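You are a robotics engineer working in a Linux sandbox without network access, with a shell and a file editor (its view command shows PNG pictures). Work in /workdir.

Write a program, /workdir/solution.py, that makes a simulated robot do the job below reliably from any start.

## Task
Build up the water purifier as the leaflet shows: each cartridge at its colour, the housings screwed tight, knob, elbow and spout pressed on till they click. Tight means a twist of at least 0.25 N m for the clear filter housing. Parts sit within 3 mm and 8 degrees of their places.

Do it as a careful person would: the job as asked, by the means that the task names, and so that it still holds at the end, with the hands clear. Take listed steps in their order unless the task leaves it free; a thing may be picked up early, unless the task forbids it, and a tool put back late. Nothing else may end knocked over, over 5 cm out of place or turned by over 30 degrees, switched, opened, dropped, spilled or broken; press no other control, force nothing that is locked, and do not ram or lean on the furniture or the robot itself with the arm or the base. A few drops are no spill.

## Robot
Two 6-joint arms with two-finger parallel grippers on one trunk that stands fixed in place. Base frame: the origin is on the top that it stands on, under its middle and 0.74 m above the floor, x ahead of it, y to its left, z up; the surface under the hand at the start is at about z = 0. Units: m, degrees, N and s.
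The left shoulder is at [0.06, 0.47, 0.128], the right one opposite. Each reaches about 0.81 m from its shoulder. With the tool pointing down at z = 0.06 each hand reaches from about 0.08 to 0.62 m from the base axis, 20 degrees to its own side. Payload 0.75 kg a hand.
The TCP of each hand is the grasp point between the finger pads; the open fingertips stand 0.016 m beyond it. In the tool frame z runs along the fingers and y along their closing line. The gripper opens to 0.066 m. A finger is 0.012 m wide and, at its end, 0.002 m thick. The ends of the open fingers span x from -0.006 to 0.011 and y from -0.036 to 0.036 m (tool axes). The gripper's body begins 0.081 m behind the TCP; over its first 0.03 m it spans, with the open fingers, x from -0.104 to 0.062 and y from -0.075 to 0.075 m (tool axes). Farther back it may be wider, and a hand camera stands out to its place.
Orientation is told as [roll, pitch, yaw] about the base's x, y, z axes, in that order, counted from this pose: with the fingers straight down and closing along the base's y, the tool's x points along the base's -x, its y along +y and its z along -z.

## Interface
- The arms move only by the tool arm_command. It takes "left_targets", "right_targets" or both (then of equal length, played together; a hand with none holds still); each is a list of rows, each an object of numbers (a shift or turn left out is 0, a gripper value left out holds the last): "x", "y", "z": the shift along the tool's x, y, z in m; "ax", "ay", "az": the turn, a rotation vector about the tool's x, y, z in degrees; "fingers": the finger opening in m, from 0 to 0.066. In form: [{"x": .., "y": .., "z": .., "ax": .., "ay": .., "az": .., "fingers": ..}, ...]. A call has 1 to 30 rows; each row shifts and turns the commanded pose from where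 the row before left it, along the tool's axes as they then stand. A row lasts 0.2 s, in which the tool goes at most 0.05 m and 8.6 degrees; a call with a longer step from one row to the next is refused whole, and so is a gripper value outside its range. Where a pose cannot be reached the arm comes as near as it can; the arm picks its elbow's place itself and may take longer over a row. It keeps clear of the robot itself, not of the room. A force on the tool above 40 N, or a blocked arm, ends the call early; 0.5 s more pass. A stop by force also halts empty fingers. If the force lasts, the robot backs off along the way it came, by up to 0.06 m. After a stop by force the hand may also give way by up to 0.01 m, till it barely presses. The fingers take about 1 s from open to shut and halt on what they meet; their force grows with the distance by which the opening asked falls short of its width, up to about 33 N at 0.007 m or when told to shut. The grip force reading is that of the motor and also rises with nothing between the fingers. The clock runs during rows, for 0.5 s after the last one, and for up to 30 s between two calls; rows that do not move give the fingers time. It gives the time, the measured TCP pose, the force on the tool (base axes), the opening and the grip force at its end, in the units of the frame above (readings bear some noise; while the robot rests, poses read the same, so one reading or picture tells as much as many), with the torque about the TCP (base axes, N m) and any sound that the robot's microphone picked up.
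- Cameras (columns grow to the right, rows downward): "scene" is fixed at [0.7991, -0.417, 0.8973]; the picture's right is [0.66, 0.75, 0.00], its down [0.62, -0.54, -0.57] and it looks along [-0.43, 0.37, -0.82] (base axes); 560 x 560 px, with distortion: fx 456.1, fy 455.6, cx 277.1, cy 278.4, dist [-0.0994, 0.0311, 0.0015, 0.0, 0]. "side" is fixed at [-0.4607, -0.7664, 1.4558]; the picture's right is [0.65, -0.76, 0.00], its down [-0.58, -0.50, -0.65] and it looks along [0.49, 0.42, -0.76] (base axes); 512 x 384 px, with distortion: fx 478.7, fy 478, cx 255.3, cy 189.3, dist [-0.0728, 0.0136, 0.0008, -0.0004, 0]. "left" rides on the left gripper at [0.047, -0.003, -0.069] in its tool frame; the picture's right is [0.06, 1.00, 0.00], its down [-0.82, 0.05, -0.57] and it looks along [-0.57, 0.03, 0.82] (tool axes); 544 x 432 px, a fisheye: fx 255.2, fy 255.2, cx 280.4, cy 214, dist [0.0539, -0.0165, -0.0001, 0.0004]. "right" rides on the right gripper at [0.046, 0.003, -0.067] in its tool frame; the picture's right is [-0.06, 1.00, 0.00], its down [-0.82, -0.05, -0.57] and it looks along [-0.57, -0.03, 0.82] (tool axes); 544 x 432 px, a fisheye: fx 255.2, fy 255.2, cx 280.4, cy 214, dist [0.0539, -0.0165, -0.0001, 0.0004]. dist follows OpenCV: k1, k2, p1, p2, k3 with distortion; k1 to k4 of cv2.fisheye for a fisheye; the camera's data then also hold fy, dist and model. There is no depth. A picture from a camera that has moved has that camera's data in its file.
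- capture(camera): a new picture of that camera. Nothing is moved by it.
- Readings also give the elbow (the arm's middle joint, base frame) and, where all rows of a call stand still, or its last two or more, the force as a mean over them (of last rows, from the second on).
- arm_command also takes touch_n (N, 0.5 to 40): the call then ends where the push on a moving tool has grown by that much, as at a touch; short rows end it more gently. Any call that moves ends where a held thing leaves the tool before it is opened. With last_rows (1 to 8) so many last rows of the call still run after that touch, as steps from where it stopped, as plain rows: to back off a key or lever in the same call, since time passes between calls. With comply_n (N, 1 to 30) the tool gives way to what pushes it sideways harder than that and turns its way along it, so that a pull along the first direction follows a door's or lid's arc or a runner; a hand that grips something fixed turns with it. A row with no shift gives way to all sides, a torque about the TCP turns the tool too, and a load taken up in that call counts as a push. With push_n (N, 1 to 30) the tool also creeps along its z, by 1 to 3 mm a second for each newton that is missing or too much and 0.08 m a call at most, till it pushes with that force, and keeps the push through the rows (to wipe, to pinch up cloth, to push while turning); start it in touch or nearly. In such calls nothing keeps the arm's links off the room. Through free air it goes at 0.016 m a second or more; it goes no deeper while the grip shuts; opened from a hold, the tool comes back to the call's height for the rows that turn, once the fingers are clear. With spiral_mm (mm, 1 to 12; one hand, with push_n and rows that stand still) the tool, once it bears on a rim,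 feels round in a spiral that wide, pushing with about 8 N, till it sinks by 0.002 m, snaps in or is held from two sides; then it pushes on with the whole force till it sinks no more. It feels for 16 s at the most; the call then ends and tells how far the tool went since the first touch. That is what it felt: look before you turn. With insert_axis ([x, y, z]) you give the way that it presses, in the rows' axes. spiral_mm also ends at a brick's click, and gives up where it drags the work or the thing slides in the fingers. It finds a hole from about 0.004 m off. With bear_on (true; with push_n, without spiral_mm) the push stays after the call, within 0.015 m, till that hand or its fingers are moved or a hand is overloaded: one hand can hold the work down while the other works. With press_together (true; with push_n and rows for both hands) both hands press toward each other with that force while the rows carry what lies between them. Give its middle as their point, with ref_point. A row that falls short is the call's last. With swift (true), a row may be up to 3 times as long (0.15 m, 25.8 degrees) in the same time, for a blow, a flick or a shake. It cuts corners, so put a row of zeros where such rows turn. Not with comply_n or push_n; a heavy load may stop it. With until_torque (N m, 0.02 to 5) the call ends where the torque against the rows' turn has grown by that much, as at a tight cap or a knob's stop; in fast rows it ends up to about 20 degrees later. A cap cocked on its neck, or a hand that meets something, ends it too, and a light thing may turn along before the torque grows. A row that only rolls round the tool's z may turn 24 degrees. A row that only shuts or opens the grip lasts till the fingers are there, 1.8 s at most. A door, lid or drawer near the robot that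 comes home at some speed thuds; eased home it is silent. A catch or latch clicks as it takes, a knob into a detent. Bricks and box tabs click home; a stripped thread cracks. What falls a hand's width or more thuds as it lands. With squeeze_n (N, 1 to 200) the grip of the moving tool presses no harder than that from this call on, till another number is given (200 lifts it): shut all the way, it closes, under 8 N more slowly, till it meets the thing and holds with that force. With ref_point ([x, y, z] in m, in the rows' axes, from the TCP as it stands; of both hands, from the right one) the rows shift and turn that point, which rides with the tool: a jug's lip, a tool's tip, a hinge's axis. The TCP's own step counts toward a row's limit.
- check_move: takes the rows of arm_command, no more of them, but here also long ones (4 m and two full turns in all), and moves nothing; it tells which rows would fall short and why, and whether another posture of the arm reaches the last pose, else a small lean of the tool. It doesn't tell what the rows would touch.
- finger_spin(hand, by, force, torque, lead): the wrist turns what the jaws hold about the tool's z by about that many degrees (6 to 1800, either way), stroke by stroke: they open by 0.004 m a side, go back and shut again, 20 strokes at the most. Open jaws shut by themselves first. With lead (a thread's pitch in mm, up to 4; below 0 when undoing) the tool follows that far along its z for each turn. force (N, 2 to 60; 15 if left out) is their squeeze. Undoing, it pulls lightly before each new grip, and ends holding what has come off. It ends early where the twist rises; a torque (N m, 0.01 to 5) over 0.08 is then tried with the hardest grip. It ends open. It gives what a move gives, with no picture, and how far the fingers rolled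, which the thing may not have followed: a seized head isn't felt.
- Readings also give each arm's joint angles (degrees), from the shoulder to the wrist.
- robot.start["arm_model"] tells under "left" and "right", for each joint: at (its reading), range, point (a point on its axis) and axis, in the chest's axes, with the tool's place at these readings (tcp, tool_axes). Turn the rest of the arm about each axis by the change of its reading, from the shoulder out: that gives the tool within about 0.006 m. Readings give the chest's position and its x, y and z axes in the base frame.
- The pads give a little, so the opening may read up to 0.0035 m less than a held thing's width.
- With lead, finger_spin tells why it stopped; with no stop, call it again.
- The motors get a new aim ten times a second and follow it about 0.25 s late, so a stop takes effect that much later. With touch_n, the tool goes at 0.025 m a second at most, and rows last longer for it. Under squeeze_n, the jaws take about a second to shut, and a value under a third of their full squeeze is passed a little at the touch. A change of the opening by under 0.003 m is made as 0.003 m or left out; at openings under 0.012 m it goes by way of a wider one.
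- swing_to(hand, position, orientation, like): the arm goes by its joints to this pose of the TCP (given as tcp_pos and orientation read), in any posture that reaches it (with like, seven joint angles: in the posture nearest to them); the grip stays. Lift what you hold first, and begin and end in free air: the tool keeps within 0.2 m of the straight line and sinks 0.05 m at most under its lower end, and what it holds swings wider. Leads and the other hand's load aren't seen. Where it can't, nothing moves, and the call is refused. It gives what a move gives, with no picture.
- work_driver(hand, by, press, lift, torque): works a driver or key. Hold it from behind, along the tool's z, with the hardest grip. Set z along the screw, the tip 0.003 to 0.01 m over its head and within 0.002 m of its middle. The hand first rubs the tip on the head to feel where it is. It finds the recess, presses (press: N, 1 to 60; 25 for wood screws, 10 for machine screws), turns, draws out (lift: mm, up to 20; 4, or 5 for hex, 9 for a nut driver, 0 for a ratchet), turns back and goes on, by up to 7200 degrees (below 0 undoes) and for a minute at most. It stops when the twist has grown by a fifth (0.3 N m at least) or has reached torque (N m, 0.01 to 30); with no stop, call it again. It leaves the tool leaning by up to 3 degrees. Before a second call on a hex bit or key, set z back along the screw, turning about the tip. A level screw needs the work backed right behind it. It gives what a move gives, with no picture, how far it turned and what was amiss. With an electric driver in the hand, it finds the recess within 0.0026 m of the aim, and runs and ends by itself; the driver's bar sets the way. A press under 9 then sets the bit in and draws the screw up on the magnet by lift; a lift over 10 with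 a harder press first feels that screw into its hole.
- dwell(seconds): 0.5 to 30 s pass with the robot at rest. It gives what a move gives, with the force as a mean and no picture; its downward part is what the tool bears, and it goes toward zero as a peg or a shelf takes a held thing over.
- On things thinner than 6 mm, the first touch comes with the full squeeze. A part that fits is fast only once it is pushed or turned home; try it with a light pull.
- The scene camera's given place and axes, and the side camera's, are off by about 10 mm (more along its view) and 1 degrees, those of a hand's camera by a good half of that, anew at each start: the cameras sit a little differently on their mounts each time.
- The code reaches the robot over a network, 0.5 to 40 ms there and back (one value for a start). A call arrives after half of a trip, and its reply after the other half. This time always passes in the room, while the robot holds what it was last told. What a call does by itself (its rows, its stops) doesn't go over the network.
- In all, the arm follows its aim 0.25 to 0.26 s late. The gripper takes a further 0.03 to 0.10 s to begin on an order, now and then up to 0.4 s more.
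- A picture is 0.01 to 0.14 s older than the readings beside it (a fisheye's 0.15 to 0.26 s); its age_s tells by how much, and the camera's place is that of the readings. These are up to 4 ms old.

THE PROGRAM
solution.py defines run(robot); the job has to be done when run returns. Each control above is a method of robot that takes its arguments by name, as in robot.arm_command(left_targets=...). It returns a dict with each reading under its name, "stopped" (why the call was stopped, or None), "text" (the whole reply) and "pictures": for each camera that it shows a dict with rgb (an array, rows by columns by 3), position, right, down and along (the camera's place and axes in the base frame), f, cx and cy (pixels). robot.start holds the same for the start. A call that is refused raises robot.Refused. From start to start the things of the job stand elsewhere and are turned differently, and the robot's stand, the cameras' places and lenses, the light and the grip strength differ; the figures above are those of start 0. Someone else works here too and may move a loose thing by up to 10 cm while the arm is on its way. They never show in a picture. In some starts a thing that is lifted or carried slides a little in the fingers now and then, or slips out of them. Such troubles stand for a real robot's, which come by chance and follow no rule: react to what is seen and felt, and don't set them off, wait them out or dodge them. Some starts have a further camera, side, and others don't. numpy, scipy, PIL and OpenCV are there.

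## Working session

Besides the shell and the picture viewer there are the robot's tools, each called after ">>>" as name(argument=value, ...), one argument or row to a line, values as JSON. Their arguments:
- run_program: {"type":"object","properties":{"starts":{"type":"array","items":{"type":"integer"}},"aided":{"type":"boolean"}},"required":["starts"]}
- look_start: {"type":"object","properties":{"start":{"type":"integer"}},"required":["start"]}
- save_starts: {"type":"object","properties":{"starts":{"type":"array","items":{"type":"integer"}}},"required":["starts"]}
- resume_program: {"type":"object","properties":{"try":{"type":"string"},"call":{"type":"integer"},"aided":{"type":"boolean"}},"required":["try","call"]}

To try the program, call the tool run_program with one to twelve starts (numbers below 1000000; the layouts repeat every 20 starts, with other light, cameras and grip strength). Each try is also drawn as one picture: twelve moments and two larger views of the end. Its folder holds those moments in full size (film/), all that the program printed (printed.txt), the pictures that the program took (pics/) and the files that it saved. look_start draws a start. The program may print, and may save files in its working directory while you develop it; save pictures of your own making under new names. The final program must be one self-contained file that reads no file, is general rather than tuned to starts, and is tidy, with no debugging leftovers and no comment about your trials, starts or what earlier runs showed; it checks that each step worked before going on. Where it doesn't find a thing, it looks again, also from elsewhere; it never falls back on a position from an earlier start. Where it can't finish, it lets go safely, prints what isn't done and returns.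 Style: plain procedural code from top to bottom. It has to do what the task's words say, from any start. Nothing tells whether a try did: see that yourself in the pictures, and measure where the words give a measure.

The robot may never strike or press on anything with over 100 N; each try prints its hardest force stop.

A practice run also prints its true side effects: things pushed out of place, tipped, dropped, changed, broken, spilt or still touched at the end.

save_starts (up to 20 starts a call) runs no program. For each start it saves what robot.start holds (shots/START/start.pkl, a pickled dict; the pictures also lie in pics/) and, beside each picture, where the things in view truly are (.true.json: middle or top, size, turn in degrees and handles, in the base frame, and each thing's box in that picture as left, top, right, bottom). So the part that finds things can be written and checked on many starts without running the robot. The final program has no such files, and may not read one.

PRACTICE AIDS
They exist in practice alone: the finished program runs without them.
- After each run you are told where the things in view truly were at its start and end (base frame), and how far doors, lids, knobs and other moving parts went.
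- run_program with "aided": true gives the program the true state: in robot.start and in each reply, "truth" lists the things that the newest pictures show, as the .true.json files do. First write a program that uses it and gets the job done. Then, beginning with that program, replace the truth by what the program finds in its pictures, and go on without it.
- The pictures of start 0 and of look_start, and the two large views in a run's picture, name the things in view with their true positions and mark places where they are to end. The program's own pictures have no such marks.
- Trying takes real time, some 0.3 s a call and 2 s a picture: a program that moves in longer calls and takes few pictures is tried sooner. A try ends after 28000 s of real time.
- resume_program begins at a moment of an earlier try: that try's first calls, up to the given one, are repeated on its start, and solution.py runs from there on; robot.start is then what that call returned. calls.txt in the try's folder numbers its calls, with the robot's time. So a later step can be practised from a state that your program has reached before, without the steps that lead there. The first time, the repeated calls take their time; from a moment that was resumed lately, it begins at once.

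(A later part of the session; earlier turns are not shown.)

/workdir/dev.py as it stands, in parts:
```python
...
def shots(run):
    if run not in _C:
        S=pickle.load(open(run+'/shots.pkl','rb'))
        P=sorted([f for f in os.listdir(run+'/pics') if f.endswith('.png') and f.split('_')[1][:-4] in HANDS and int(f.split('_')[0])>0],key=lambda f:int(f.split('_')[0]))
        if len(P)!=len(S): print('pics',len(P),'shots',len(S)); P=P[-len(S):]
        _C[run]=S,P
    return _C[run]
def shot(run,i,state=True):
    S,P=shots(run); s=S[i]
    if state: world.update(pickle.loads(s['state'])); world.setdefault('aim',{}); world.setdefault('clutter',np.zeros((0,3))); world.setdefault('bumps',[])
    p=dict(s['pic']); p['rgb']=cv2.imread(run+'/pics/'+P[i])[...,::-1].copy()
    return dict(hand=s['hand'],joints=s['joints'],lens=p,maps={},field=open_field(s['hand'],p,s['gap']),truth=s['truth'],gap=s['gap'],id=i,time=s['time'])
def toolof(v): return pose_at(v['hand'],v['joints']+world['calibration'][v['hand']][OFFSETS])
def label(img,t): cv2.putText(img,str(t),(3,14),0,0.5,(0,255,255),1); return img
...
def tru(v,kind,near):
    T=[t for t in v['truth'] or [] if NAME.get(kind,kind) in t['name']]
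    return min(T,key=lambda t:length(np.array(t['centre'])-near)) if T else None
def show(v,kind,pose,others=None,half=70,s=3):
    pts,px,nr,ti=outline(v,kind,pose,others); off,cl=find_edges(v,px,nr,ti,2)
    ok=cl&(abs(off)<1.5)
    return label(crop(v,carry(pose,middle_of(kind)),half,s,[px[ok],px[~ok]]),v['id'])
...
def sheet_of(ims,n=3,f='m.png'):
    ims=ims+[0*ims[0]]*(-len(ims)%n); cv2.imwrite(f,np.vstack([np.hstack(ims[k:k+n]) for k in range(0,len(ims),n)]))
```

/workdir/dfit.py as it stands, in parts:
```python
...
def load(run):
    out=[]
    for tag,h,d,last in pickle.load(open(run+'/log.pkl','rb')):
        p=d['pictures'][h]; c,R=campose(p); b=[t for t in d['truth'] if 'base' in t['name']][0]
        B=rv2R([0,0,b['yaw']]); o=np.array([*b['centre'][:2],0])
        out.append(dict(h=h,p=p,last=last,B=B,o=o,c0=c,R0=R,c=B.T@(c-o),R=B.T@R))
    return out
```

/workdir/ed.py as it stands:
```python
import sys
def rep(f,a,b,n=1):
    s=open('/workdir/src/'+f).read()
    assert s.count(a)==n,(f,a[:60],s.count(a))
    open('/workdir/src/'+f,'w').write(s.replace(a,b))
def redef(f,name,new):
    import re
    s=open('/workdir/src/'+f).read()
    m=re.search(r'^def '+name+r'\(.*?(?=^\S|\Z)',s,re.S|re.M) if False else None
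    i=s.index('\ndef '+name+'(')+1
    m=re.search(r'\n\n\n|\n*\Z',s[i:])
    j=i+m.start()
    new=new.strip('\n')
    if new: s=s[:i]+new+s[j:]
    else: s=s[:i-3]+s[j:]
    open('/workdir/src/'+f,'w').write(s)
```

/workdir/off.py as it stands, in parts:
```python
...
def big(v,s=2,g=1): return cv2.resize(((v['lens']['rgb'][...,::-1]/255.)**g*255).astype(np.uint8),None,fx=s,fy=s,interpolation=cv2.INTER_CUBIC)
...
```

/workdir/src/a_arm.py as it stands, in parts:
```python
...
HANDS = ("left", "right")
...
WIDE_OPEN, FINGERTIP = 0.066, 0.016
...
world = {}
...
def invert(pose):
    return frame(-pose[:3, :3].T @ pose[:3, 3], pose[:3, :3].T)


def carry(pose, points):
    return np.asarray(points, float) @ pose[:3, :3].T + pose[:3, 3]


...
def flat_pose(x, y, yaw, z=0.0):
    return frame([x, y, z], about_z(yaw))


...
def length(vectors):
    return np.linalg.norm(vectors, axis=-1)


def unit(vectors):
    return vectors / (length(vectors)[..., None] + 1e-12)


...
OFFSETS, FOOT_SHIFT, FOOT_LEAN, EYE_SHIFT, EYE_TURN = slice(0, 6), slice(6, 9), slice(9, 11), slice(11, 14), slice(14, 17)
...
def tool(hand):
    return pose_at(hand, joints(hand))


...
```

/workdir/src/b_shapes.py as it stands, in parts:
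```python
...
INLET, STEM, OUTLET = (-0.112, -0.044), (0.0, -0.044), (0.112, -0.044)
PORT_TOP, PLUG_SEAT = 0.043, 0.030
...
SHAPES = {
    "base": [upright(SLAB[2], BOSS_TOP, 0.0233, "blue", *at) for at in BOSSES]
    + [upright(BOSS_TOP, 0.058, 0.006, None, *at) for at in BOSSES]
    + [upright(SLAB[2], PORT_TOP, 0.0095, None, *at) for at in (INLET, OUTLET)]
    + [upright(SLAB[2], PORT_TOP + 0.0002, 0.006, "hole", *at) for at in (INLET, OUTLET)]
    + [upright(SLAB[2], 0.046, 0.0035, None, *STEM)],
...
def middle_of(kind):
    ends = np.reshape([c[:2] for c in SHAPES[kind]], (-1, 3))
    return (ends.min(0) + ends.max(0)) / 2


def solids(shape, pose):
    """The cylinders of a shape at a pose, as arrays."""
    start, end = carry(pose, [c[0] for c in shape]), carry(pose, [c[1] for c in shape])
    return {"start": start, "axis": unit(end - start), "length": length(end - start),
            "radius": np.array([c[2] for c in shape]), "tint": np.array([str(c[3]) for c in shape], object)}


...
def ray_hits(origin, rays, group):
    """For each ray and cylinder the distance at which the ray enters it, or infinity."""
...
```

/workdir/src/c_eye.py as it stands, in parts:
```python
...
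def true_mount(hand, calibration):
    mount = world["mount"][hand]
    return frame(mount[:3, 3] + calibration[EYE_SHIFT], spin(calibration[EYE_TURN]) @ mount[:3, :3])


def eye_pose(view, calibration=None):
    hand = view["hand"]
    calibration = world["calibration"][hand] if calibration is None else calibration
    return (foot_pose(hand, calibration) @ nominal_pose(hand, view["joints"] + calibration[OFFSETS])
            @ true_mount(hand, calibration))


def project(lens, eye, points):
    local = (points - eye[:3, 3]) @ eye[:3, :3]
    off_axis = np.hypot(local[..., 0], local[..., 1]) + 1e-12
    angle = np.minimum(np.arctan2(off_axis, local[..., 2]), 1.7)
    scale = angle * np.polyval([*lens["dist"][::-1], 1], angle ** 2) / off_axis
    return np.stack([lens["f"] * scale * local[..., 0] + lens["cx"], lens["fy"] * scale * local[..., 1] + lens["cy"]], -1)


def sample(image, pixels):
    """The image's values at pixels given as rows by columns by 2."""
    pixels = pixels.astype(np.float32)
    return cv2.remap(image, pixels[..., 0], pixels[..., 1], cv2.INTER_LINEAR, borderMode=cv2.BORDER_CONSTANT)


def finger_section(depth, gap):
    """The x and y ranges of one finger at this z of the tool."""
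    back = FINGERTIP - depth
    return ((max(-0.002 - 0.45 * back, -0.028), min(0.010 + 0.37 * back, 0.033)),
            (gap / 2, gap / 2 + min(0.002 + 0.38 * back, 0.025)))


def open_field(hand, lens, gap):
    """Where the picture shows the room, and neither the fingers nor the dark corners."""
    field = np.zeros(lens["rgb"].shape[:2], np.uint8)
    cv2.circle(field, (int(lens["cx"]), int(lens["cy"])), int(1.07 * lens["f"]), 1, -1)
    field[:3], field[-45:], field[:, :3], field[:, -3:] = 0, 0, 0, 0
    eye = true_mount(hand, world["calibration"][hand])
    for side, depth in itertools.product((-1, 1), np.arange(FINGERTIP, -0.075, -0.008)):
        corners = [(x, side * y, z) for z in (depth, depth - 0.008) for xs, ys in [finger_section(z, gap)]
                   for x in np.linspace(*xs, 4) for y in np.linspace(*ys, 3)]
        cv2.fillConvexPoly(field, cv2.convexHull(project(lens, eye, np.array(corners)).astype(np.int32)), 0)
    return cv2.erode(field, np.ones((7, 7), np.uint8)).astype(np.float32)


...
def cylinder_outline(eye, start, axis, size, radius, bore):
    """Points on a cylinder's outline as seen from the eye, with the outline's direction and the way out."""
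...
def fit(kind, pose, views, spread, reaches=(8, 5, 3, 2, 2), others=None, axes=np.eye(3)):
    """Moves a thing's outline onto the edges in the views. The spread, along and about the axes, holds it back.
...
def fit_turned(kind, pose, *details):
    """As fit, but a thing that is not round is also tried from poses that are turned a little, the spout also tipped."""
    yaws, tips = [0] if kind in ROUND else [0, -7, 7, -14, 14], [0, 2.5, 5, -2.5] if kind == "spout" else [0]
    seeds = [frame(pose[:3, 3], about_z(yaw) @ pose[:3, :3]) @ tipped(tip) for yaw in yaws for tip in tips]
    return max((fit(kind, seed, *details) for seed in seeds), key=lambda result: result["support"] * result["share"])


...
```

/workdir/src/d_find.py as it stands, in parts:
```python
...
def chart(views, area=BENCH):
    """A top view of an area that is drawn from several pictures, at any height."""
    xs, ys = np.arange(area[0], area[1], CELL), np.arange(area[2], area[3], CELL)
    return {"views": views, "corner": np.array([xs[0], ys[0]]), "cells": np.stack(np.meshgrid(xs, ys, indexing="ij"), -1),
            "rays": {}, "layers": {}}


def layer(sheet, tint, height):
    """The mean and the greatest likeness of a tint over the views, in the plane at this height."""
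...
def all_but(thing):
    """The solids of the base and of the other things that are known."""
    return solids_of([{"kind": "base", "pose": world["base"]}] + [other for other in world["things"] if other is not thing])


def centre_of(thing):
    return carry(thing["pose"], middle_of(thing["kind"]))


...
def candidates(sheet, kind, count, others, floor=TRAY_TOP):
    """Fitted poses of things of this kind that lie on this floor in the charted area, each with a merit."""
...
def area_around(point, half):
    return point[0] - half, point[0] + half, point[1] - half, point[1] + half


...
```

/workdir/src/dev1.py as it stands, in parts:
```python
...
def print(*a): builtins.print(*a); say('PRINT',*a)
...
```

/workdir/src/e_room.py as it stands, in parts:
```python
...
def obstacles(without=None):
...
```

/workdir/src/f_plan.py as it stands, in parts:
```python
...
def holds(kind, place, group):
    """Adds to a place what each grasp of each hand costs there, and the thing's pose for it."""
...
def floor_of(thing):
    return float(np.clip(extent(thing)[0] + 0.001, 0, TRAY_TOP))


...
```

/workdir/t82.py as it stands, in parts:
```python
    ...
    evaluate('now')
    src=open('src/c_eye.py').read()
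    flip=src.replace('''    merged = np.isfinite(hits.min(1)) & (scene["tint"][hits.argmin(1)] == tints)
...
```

```bash
cd /workdir && cat > t86.py <<'E'
exec(open('dev.py').read())
for R,i in (('runs/050_start104',172),('runs/050_start101',169),('runs/048_start94',166)):
    v=shot(R,i); P=toolof(v)@world['held'][v['hand']]['in_hand']; ih=world['held'][v['hand']]['in_hand']
    print('in hand',ih[:3,3]*1e3,ih[:3,:3], 'grasp',invert(world['held'][v['hand']]['grasp']['pose'])[:3,3]*1e3, 'mount',true_mount(v['hand'],world['calibration'][v['hand']])[:3,3]*1e3)
    if i!=172: continue
    eye=eye_pose(v); own=solids(SHAPES['spout'],P); rows=[];tints=[]
    for start, axis, size, radius, tint in zip(*own.values()):
        f=cylinder_outline(eye[:3, 3], start, axis, size, radius, False); rows+=f; tints+=[tint]*len(f)
    points,along,out=np.moveaxis(np.array(rows),1,0); sight=points-eye[:3,3]; across=unit(np.cross(along,sight)); across*=np.sign(np.sum(across*out,1))[:,None]
    hits=ray_hits(eye[:3,3],unit(sight+0.0007*across),own); px=project(v['lens'],eye,points)
    print(np.column_stack([carry(invert(P),points)*1e3,(hits.min(1)-length(sight))*1e3,hits.argmin(1),sample(v['field'],px[None])[0]])[:45].round(1))
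E
python3 t86.py
```

```text
in hand [ 2.71   0.    66.573] [[ 0.     1.     0.001]
 [ 1.    -0.    -0.   ]
 [-0.     0.001 -1.   ]] grasp [ 3. -0. 66.] mount [ 37.413   4.773 -66.465]
[[  5.    0.    2.4 -27.2   1.    0. ]
 [  5.    0.    7.1 -24.2   1.    0. ]
 [  5.    0.   11.9 -20.4   2.    0. ]
 [ -4.8   1.4   2.4 -27.2   1.    1. ]
 [ -4.8   1.4   7.1 -24.2   1.    1. ]
 [ -4.8   1.4  11.9 -20.4   2.    1. ]
 [  4.7   1.6   0.  -22.3   1.    0. ]
 [  3.8   3.2   0.  -18.    1.    0. ]
 [  2.4   4.4   0.  -15.7   1.    0. ]
 [  0.7   5.    0.  -15.    1.    0.3]
 [ -1.2   4.9   0.  -15.7   1.    0. ]
 [ -2.8   4.1   0.  -18.    1.    0. ]
 [ -4.1   2.8   0.  -22.3   1.    0.9]
 [  0.2  -5.   14.3 -31.6   3.    0. ]
 [  2.   -4.6  14.3 -28.1   3.    0. ]
 [  3.5  -3.5  14.3 -20.1   3.    0. ]
 [  4.6  -2.   14.3 -17.9   2.    0. ]
 [  5.   -0.2  14.3 -17.9   2.    0. ]
 [ -4.9   1.1  14.3 -17.9   2.    1. ]
 [ -5.   -0.7  14.3 -17.9   2.    1. ]
 [ -4.4  -2.4  14.3 -20.1   3.    0. ]
 [ -3.2  -3.9  14.3 -28.1   3.    0. ]
 [ -1.6  -4.7  14.3 -31.6   3.    0. ]
 [  8.8   1.1  17.    inf   0.    0. ]
 [  8.8   1.1  22.4   inf   0.    0. ]
 [  8.8   1.1  27.8   inf   0.    0. ]
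 [ -8.2   3.4  17.    inf   0.    1. ]
 [ -8.2   3.4  22.4   inf   0.    1. ]
 [ -8.2   3.4  27.8   inf   0.    1. ]
 [  8.4   2.9  14.3   inf   0.    0. ]
 [  7.1   5.4  14.3   inf   0.    0. ]
 [  5.1   7.3  14.3   inf   0.    0. ]
 [  2.6   8.5  14.3   inf   0.    1. ]
 [ -0.2   8.9  14.3   inf   0.    1. ]
 [ -2.9   8.4  14.3   inf   0.    1. ]
 [ -5.4   7.1  14.3   inf   0.    1. ]
 [ -7.3   5.1  14.3   inf   0.    1. ]
 [  0.2  -8.9  30.5 -35.3   3.    0. ]
 [  2.9  -8.4  30.5 -30.8   3.    0. ]
 [  5.4  -7.1  30.5   inf   0.    0. ]
 [  7.3  -5.1  30.5   inf   0.    0. ]
 [  8.5  -2.6  30.5   inf   0.    0. ]
 [  8.9   0.2  30.5   inf   0.    0. ]
 [ -8.5   2.6  30.5   inf   0.    0. ]
 [ -8.9  -0.2  30.5   inf   0.    0. ]]
in hand [ 3.111  0.    66.922] [[ 0.     1.     0.003]
 [ 1.    -0.    -0.   ]
 [-0.     0.003 -1.   ]] grasp [ 3. -0. 66.] mount [ 47.495   0.18  -67.864]
in hand [ 3.338  0.    65.116] [[ 0.     1.     0.001]
 [ 1.    -0.    -0.   ]
 [-0.     0.001 -1.   ]] grasp [ 3. -0. 66.] mount [ 49.526   0.286 -72.725]
```

```bash
cd /workdir && cat > t87.py <<'E'
exec(open('dev.py').read())
R='runs/050_start111'; V=[shot(R,125),shot(R,126)]
thing=min(world['things'],key=lambda t:length(centre_of(t)-[.32,-.47,.03])); others=all_but(thing); centre=centre_of(thing)
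sheet=chart(V,area_around(centre,0.14)); ims=[]
found=[{"pose":thing["pose"],'merit':.6}]+sorted(candidates(sheet,'housing',1,others),key=lambda o:-o['merit'])[:4]
for o in found:
    r=fit('housing',o['pose'],V,[0.004]*3+[8,8,8],(5,3,2,2),others); print(carry(o['pose'],middle_of('housing')),o['pose'][:3,2],round(o['merit'],2),'->',r['pivot'],r['share'])
for k in (0,1):
    r=fit('housing',found[k]['pose'],V,[0.004]*3+[8,8,8],(5,3,2,2),others); ims+=[show(v,'housing',r['pose'],others,110,2) for v in V]
for reach in (8,12):
    r=fit('housing',thing['pose'],V,[0.004]*3+[8,8,8],(reach,8,5,3,2,2),others); print(reach,r['pivot'],r['share'])
R='runs/050_start104'
for i in (186,189,196,197):
    v=shot(R,i); t=[t for t in world['things'] if t['kind']=='spout'][0]; ims.append(show(v,'spout',t['pose'],all_but(t),110,2))
sheet_of(ims,4)
for i in (188,191):
    v=shot(R,i); t=[t for t in world['things'] if t['kind']=='spout'][0]; group=obstacles(t)
    start=holds('spout',{"poses":[t['pose']],"entry":0.015,"floor":floor_of(t)},group)
    print(i,t['pose'].round(3),floor_of(t)); print(start['costs'][1].round(1))
    for yaw in range(0,360,30):
        p=holds('spout',{"poses": [world["base"] @ flat_pose(*OUTLET, yaw, PLUG_SEAT + 0.003)], "entry": 0.013, "on_base": True},group)
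        if i==188: print(yaw,''.join('.' if not np.isfinite(c) else str(min(9,int(c))) for c in p['costs'][1]),''.join('.' if not np.isfinite(c) else str(min(9,int(c))) for c in p['costs'][0]))
    print('   ',''.join('.' if not np.isfinite(c) else str(min(9,int(c))) for c in start['costs'][1]))
E
python3 t87.py
```

```text
[ 0.32  -0.471  0.029] [ 1.    -0.008  0.003] 0.6 -> [ 0.321 -0.469  0.029] 0.4444444444444444
[ 0.302 -0.466  0.031] [ 0.999  0.012 -0.048] 0.11 -> [ 0.302 -0.466  0.029] 0.25133689839572193
[ 0.402 -0.355  0.061] [-0.003  0.005  1.   ] 0.05 -> [ 0.402 -0.355  0.061] 0.08661417322834646
[ 0.31  -0.471  0.06 ] [0.016 0.005 1.   ] 0.03 -> [ 0.31  -0.471  0.06 ] 0.07801418439716312
[ 0.377 -0.362  0.061] [-0.005 -0.007  1.   ] 0.02 -> [ 0.376 -0.362  0.058] 0.034482758620689655
8 [ 0.32  -0.466  0.03 ] 0.6701030927835051
12 [ 0.32  -0.466  0.03 ] 0.6752577319587629
188 [[ 0.037  0.811  0.584  0.36 ]
 [-0.029  0.585 -0.81  -0.078]
 [-0.999  0.013  0.045  0.009]
 [ 0.     0.     0.     1.   ]] 0.00157830275513766
[inf inf inf inf inf inf inf inf inf inf inf inf inf inf inf inf inf inf inf inf inf inf inf inf inf inf inf inf inf inf inf inf inf inf inf inf inf inf inf inf inf inf inf inf inf inf inf inf inf
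 inf inf inf inf 2.1 0.9 1.3 0.7 1.  0.7 1.1 0.9 inf]
0 ....00012....11112......11111112.............................. ....................22........................................
30 ....00011....11112......11111122.............................. .....................2........................................
60 ....00011....11112....1111111122.............................. ..............................................................
90 ..100......111....22111111.................................... ...........1......221.........................................
120 21000....32111....22111111.................................... ..............................................................
150 ..001..............2.1.1.1.................................... ..............................................................
180 21000....22111....21111111.................................... ............................22................................
210 11000....21111....22111111.................................... ............................2.................................
240 11000....21111....2211111111.................................. ..............................................................
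270 ....001......111........11111122.............................. ......1......................122..............................
300 ....00012....11112......11111122.............................. ..............................................................
330 .............111........1.1.1.2............................... ..............................................................
    .....................................................20100010.
191 [[ 0.036  0.492 -0.87   0.356]
 [-0.139 -0.86  -0.492 -0.259]
 [-0.99   0.139  0.038  0.012]
 [ 0.     0.     0.     1.   ]] 0.004
[inf inf inf inf inf inf inf inf inf inf inf inf inf inf inf inf inf inf inf inf inf inf inf inf inf inf inf inf inf inf inf inf inf inf inf inf inf inf inf inf inf inf inf inf inf inf inf inf inf
 inf inf inf inf 4.3 2.  2.5 1.  0.9 0.9 0.8 1.3 0.9]
    .....................................................422000010
```

View /workdir/m.png

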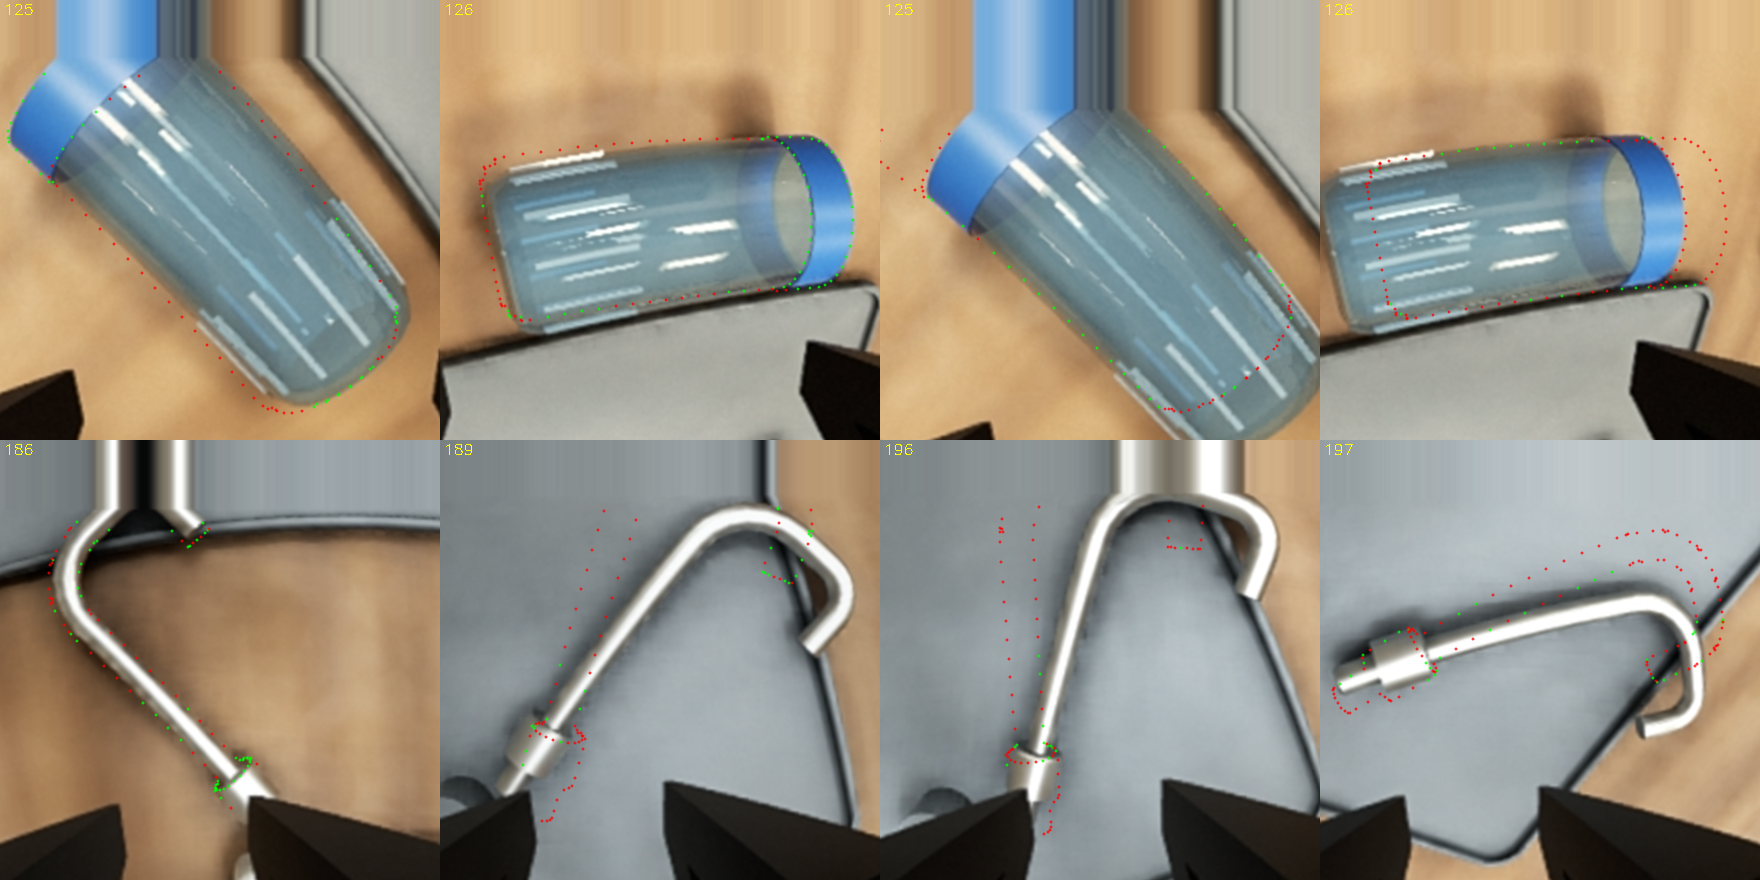

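```bash
cd /workdir && cat > t88.py <<'E'
exec(open('dev.py').read())
R='runs/050_start104'; ims=[]
for i in (183,186,189,196):
    V=[shot(R,i),shot(R,i+1)]
    thing=[t for t in world['things'] if t['kind']=='spout'][0]; others=all_but(thing); centre=centre_of(thing)
    t=tru(V[0],'spout',centre); print(i,'true',t['centre'],t['yaw'],t['tilt'])
    sheet=chart(V,area_around(centre,0.14))
    found=sorted(candidates(sheet,'spout',1,others),key=lambda o:-o['merit'])[:4]
    sp=[0.004]*3+[8,8,8]
    for o in found:
        r=fit('spout',o['pose'],V,sp,(5,3,2,2),others); w=fit('spout',o['pose'],V,sp,(12,8,5,3,2,2),others); u=fit_turned('spout',o['pose'],V,sp,(8,5,3,2,2),others)
        print('  ',o['pivot'],o['pose'][:3,2].round(2),o['pose'][2,0].round(1),round(o['merit'],2),'->',round(r['share'],2),round(w['share'],2),round(u['share'],2),u['pivot'])
    best=max([fit_turned('spout',o['pose'],V,sp,(8,5,3,2,2),others) for o in found],key=lambda r:r['share'])
    ims+=[show(v,'spout',best['pose'],others,110,2) for v in V]
    if i==196:
        L=layer(sheet,'steel',0.012)[0]; ims.append(cv2.cvtColor(cv2.resize((L*255).astype(np.uint8),(440,440)),cv2.COLOR_GRAY2BGR))
V=[shot(R,i) for i in range(198,216)]; world['things']=[]; sheet=chart(V)
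for o in sorted(candidates(sheet,'spout',1,all_but(None)),key=lambda o:-o['merit'])[:8]: print(o['pivot'],o['odds'],round(o['merit'],3),round(o['share'],2))
L=layer(sheet,'steel',0.012)[0]; ims+=[cv2.cvtColor(cv2.resize((x*255).astype(np.uint8),(440,440)),cv2.COLOR_GRAY2BGR) for x in (L[:290,60:350],L[:290,300:590])]
sheet_of(ims,4)
E
python3 t88.py
```

```text
183 true [0.381, -0.14, 0.012] -90.0 88
   [ 0.38  -0.143  0.01 ] [ 0.63 -0.77  0.02] -1.0 0.12 -> 0.48 0.63 0.59 [ 0.375 -0.142  0.008]
   [ 0.417 -0.114  0.011] [ 0.6  -0.8   0.02] 1.0 0.08 -> 0.52 0.51 0.54 [ 0.414 -0.116  0.01 ]
   [ 0.357 -0.099  0.072] [-0.   -0.04  1.  ] 0.0 0.08 -> 0.24 0.43 0.4 [ 0.358 -0.1    0.07 ]
   [ 0.383 -0.072  0.073] [0.03 0.03 1.  ] -0.0 0.07 -> 0.4 0.35 0.48 [ 0.387 -0.068  0.071]
186 true [0.381, -0.14, 0.012] -90.0 88
   [ 0.379 -0.143  0.01 ] [ 0.63 -0.77  0.03] -1.0 0.12 -> 0.49 0.55 0.56 [ 0.377 -0.142  0.011]
   [ 0.379 -0.168  0.073] [-0.05  0.01  1.  ] -0.0 0.08 -> 0.23 0.31 0.32 [ 0.372 -0.171  0.071]
   [ 0.384 -0.1    0.072] [-0.03 -0.05  1.  ] 0.0 0.08 -> 0.38 0.34 0.42 [ 0.387 -0.106  0.073]
   [ 0.384 -0.082  0.073] [-0.03 -0.04  1.  ] 0.0 0.07 -> 0.41 0.38 0.45 [ 0.378 -0.08   0.068]
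189 true [0.289, -0.269, 0.013] 180.0 90
   [ 0.289 -0.269  0.013] [-0.87 -0.5   0.01] -1.0 0.16 -> 0.66 0.57 0.64 [ 0.29  -0.269  0.013]
   [ 0.314 -0.311  0.012] [-0.87 -0.49  0.  ] 1.0 0.08 -> 0.55 0.44 0.54 [ 0.313 -0.311  0.013]
   [ 0.284 -0.295  0.072] [0.03 0.02 1.  ] -0.0 0.05 -> 0.22 0.27 0.28 [ 0.286 -0.287  0.07 ]
   [ 0.21  -0.33   0.011] [-0.01 -1.    0.05] -1.0 0.05 -> 0.48 0.5 0.5 [ 0.209 -0.33   0.011]
196 true [0.284, -0.269, 0.016] 123.0 92
   [ 0.281 -0.268  0.012] [-0.78 -0.63  0.  ] -1.0 0.08 -> 0.41 0.48 0.61 [ 0.284 -0.27   0.014]
   [ 0.353 -0.252  0.072] [-0.05  0.    1.  ] -0.0 0.07 -> 0.29 0.32 0.32 [ 0.347 -0.252  0.067]
   [ 0.363 -0.289  0.073] [-0.01 -0.04  1.  ] -0.0 0.07 -> 0.24 0.25 0.33 [ 0.358 -0.286  0.073]
   [ 0.4   -0.279  0.072] [ 0.05 -0.02  1.  ] -0.0 0.06 -> 0.31 0.35 0.42 [ 0.4   -0.282  0.07 ]
[0.535 0.082 0.012] 0.5 0.115 0.57
[0.538 0.042 0.074] 1 0.09 0.43
[0.435 0.547 0.074] 1 0.088 0.46
[0.555 0.105 0.072] 1 0.087 0.41
[0.577 0.118 0.073] 1 0.084 0.42
[ 0.284 -0.269  0.012] 0.5 0.079 0.61
[ 0.564 -0.184  0.073] 1 0.077 0.34
[ 0.559 -0.166  0.072] 1 0.077 0.35
```

View /workdir/m.png

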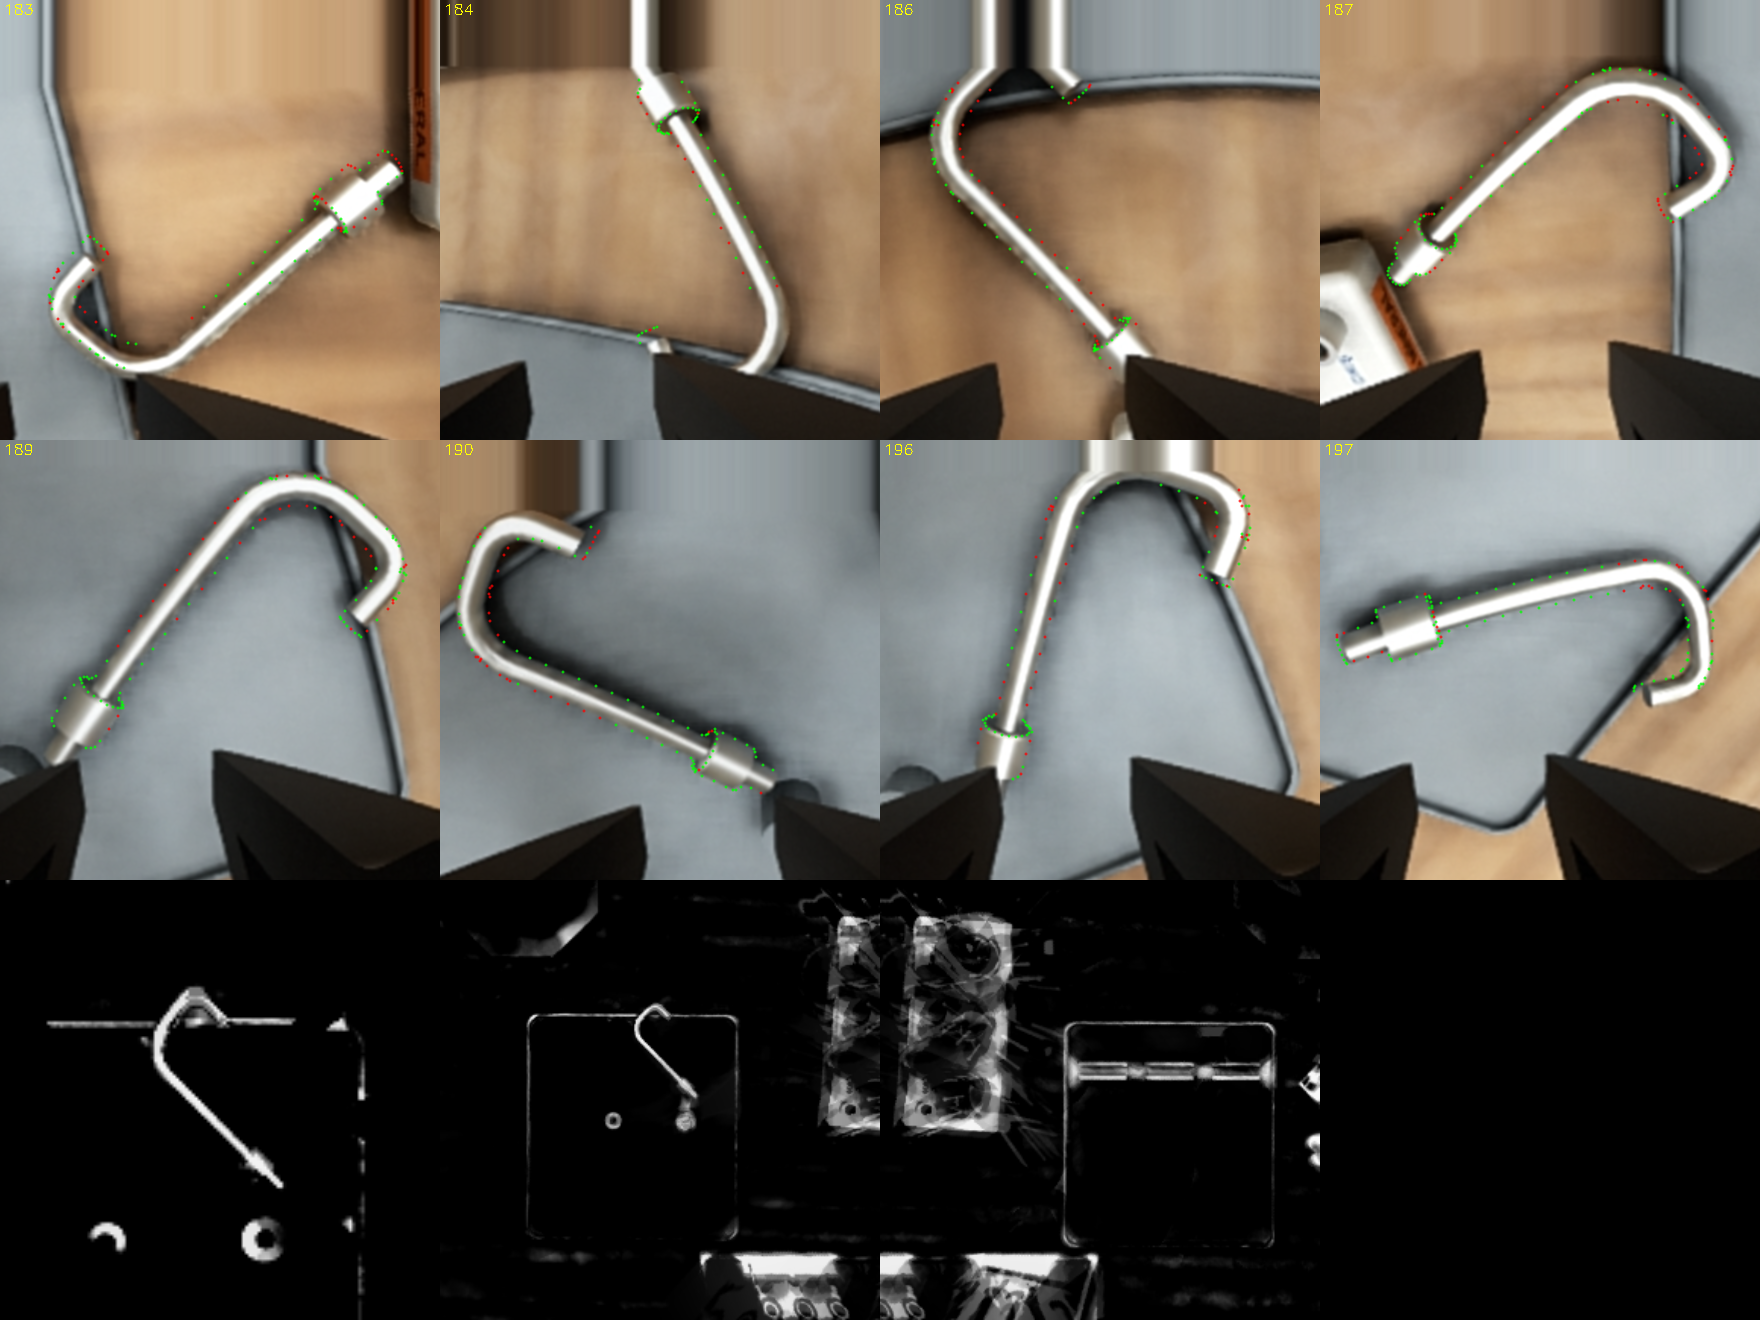

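```bash
cd /workdir && cat > t89.py <<'E'
exec(open('dev.py').read())
ims=[]
for R,I in (('runs/050_start104',(172,186,100)),('runs/050_start101',(169,166,100)),('runs/050_start111',(124,135,100))):
    for i in I:
        v=shot(R,i); im=big(v,1,0.5); cs,_=cv2.findContours((v['field']>0.99).astype(np.uint8),cv2.RETR_LIST,cv2.CHAIN_APPROX_NONE); cv2.drawContours(im,cs,-1,(0,255,0),1)
        ims.append(label(im,f"{R[-3:]}:{i} {v['hand']} {(true_mount(v['hand'],world['calibration'][v['hand']])[:3,3]*1e3).round(1)}"))
sheet_of(ims,3)
for R in sorted(glob.glob('runs/04[18]_*')+glob.glob('runs/050_*')):
    try: S=pickle.load(open(R+'/shots.pkl','rb')); w=pickle.loads(S[-1]['state'])
    except Exception: continue
    print(R,*[(w['calibration'][h][EYE_SHIFT]*1e3).round(1) for h in HANDS],*[(w['mount'][h][:3,3]*1e3).round(1) for h in HANDS])
E
python3 t89.py
```

```text
runs/041_start77 [ 0.4  5.9 -6. ] [ 4.5  0.3 -1.1] [ 47.   -2.9 -68.3] [ 46.5   3.6 -69.9]
runs/041_start78 [-3.1  1.7 -3.9] [4.3 0.  6.5] [ 47.   -2.7 -68.7] [ 47.7   3.2 -69.8]
runs/041_start79 [-4.9 -3.6 -5.9] [-1.2  3.  -7.7] [ 47.   -2.8 -68.7] [ 46.3   1.8 -69.9]
runs/041_start80 [-2.1 -3.2  1.1] [-1.2  1.2  4. ] [ 47.4  -2.6 -68.4] [ 46.5   1.8 -69.8]
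runs/041_start82 [-8.4  5.6  8.6] [  4.2   2.5 -11. ] [ 47.   -2.7 -68.6] [ 46.2   3.3 -70. ]
runs/048_start87 [-7.2  2.8  1.7] [-7.  -0.3  6.6] [ 47.1  -2.9 -68.5] [ 46.3   3.1 -69.7]
runs/048_start89 [-2.1 -1.5 -6.8] [5.4 0.1 2.1] [ 47.   -2.6 -68.6] [ 46.8   3.8 -70. ]
runs/048_start91 [ 6.9  5.1 -1.5] [-2.1  0.7 -2.2] [ 47.2  -2.9 -68.6] [ 46.1   2.4 -69.8]
runs/048_start94 [2.1 1.2 1.6] [ 1.8 -2.  -3. ] [ 47.   -2.6 -68.5] [ 47.7   2.3 -69.7]
runs/048_start97 [-0.2 -4.7 -0.8] [14.6  0.3 -0.4] [ 47.2  -2.9 -68.6] [ 46.5   3.6 -69.8]
runs/050_start101 [ 9.2  4.7 -2.9] [ 0.5 -1.6  2.3] [ 47.4  -2.9 -68.6] [ 47.    1.8 -70.1]
runs/050_start103 [-3.7  4.7  2.7] [-2.4 -4.  -1.7] [ 47.1  -2.6 -68.5] [ 47.8   2.3 -69.6]
runs/050_start104 [ 5.   0.4 -2.5] [-10.2   1.3   3.7] [ 47.3  -2.7 -69. ] [ 47.6   3.4 -70.1]
runs/050_start109 [-1.8 -6.2  0.1] [ 2.  -0.3 -0.7] [ 47.2  -2.6 -68.7] [ 48.2   3.  -69.9]
runs/050_start111 [-4.9  1.9  2.7] [-8.7 -6.7  4.7] [ 47.1  -2.9 -68.8] [ 46.9   1.8 -69.7]
```

View /workdir/m.png

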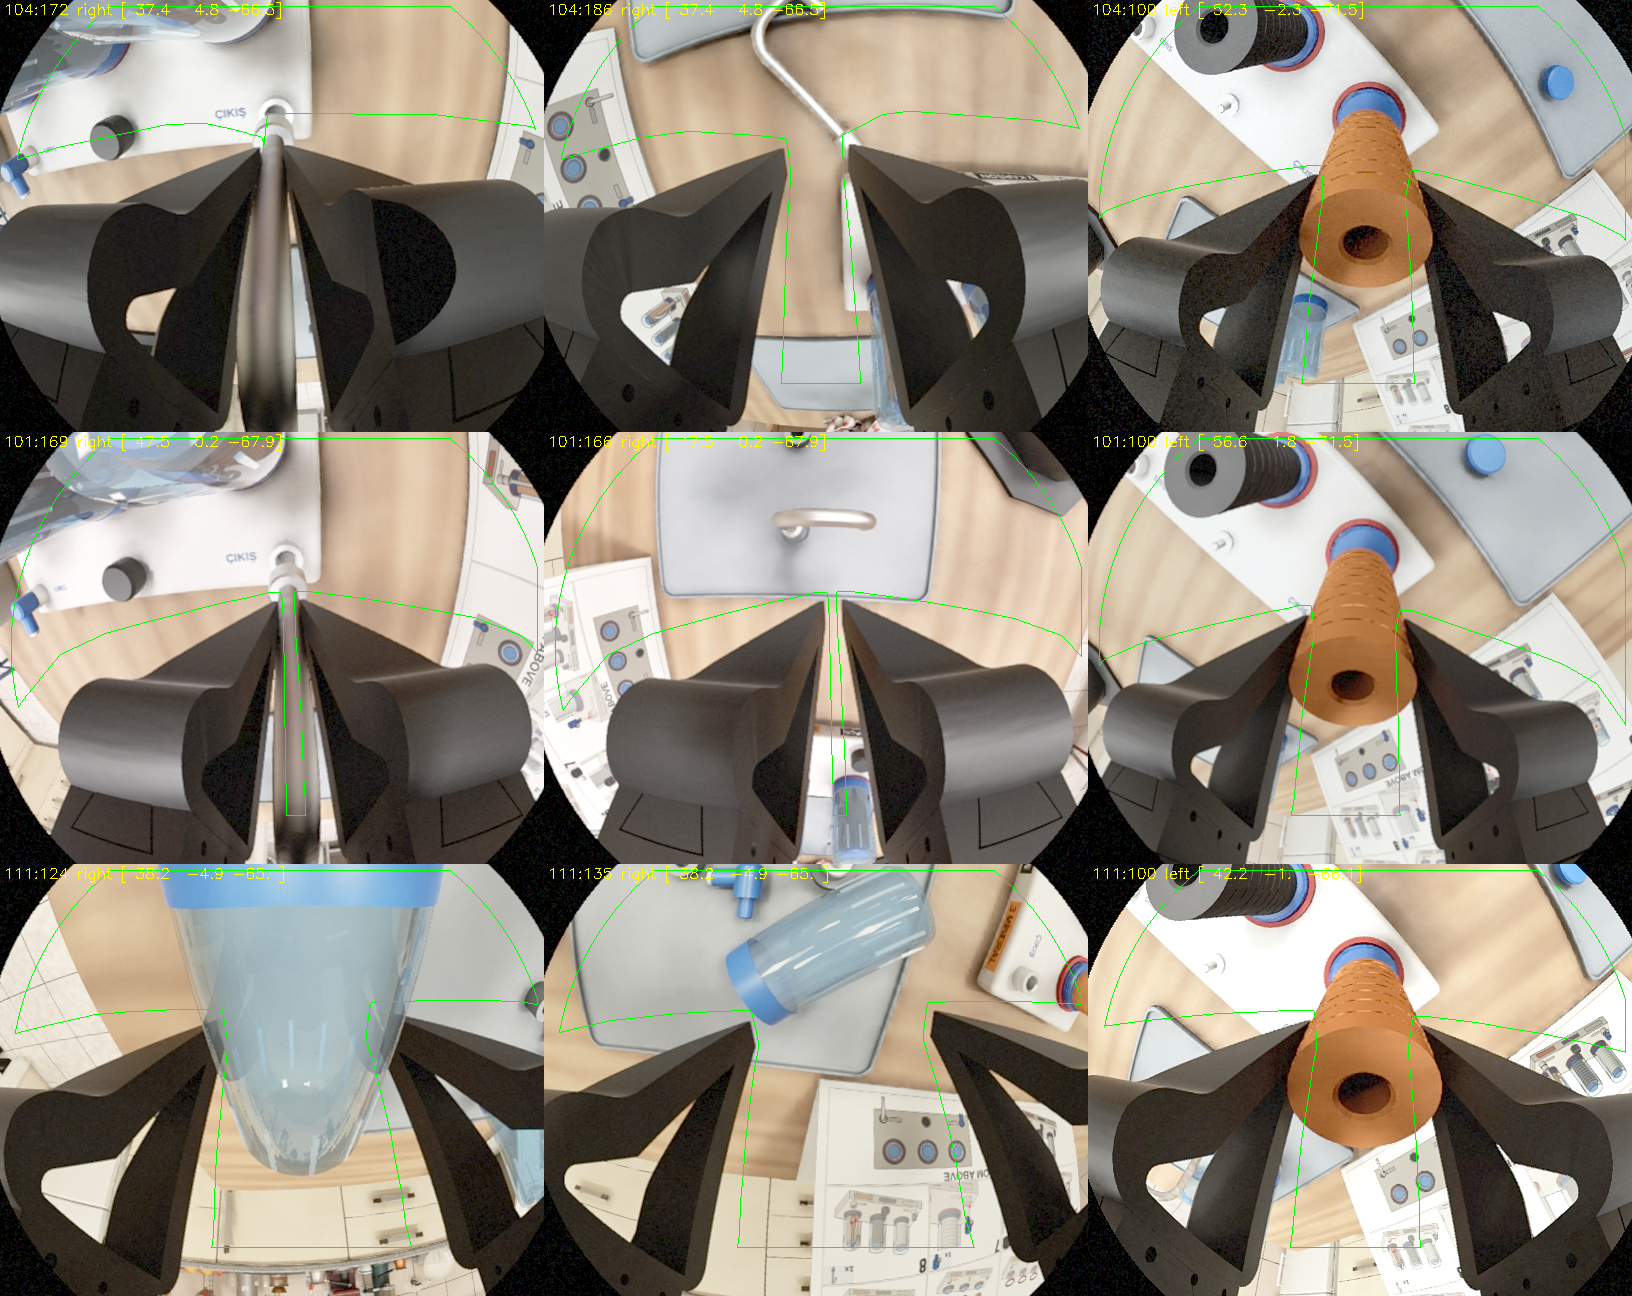

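```bash
cd /workdir && python3 - <<'E'
from ed import rep
rep('c_eye.py','''def finger_section(depth, gap):
    """The x and y ranges of one finger at this z of the tool."""
    back = FINGERTIP - depth
    return ((max(-0.002 - 0.45 * back, -0.028), min(0.010 + 0.37 * back, 0.033)),''','''def finger_section(depth, gap, flare=0.37):
    """The x and y ranges of one finger at this z of the tool. The usual flare toward the camera leaves a margin."""
    back = FINGERTIP - depth
    return ((max(-0.002 - 0.45 * back, -0.028), 0.010 + flare * min(back, 0.062)),''')
rep('c_eye.py','[finger_section(z, gap)]\n                   for x in np.linspace(*xs, 4)','[finger_section(z, gap, 0.27)]\n                   for x in np.linspace(*xs, 4)')
E
sed -i '/^for R in sorted/,$d' t89.py; python3 t89.py
```

```text
(no output)
```

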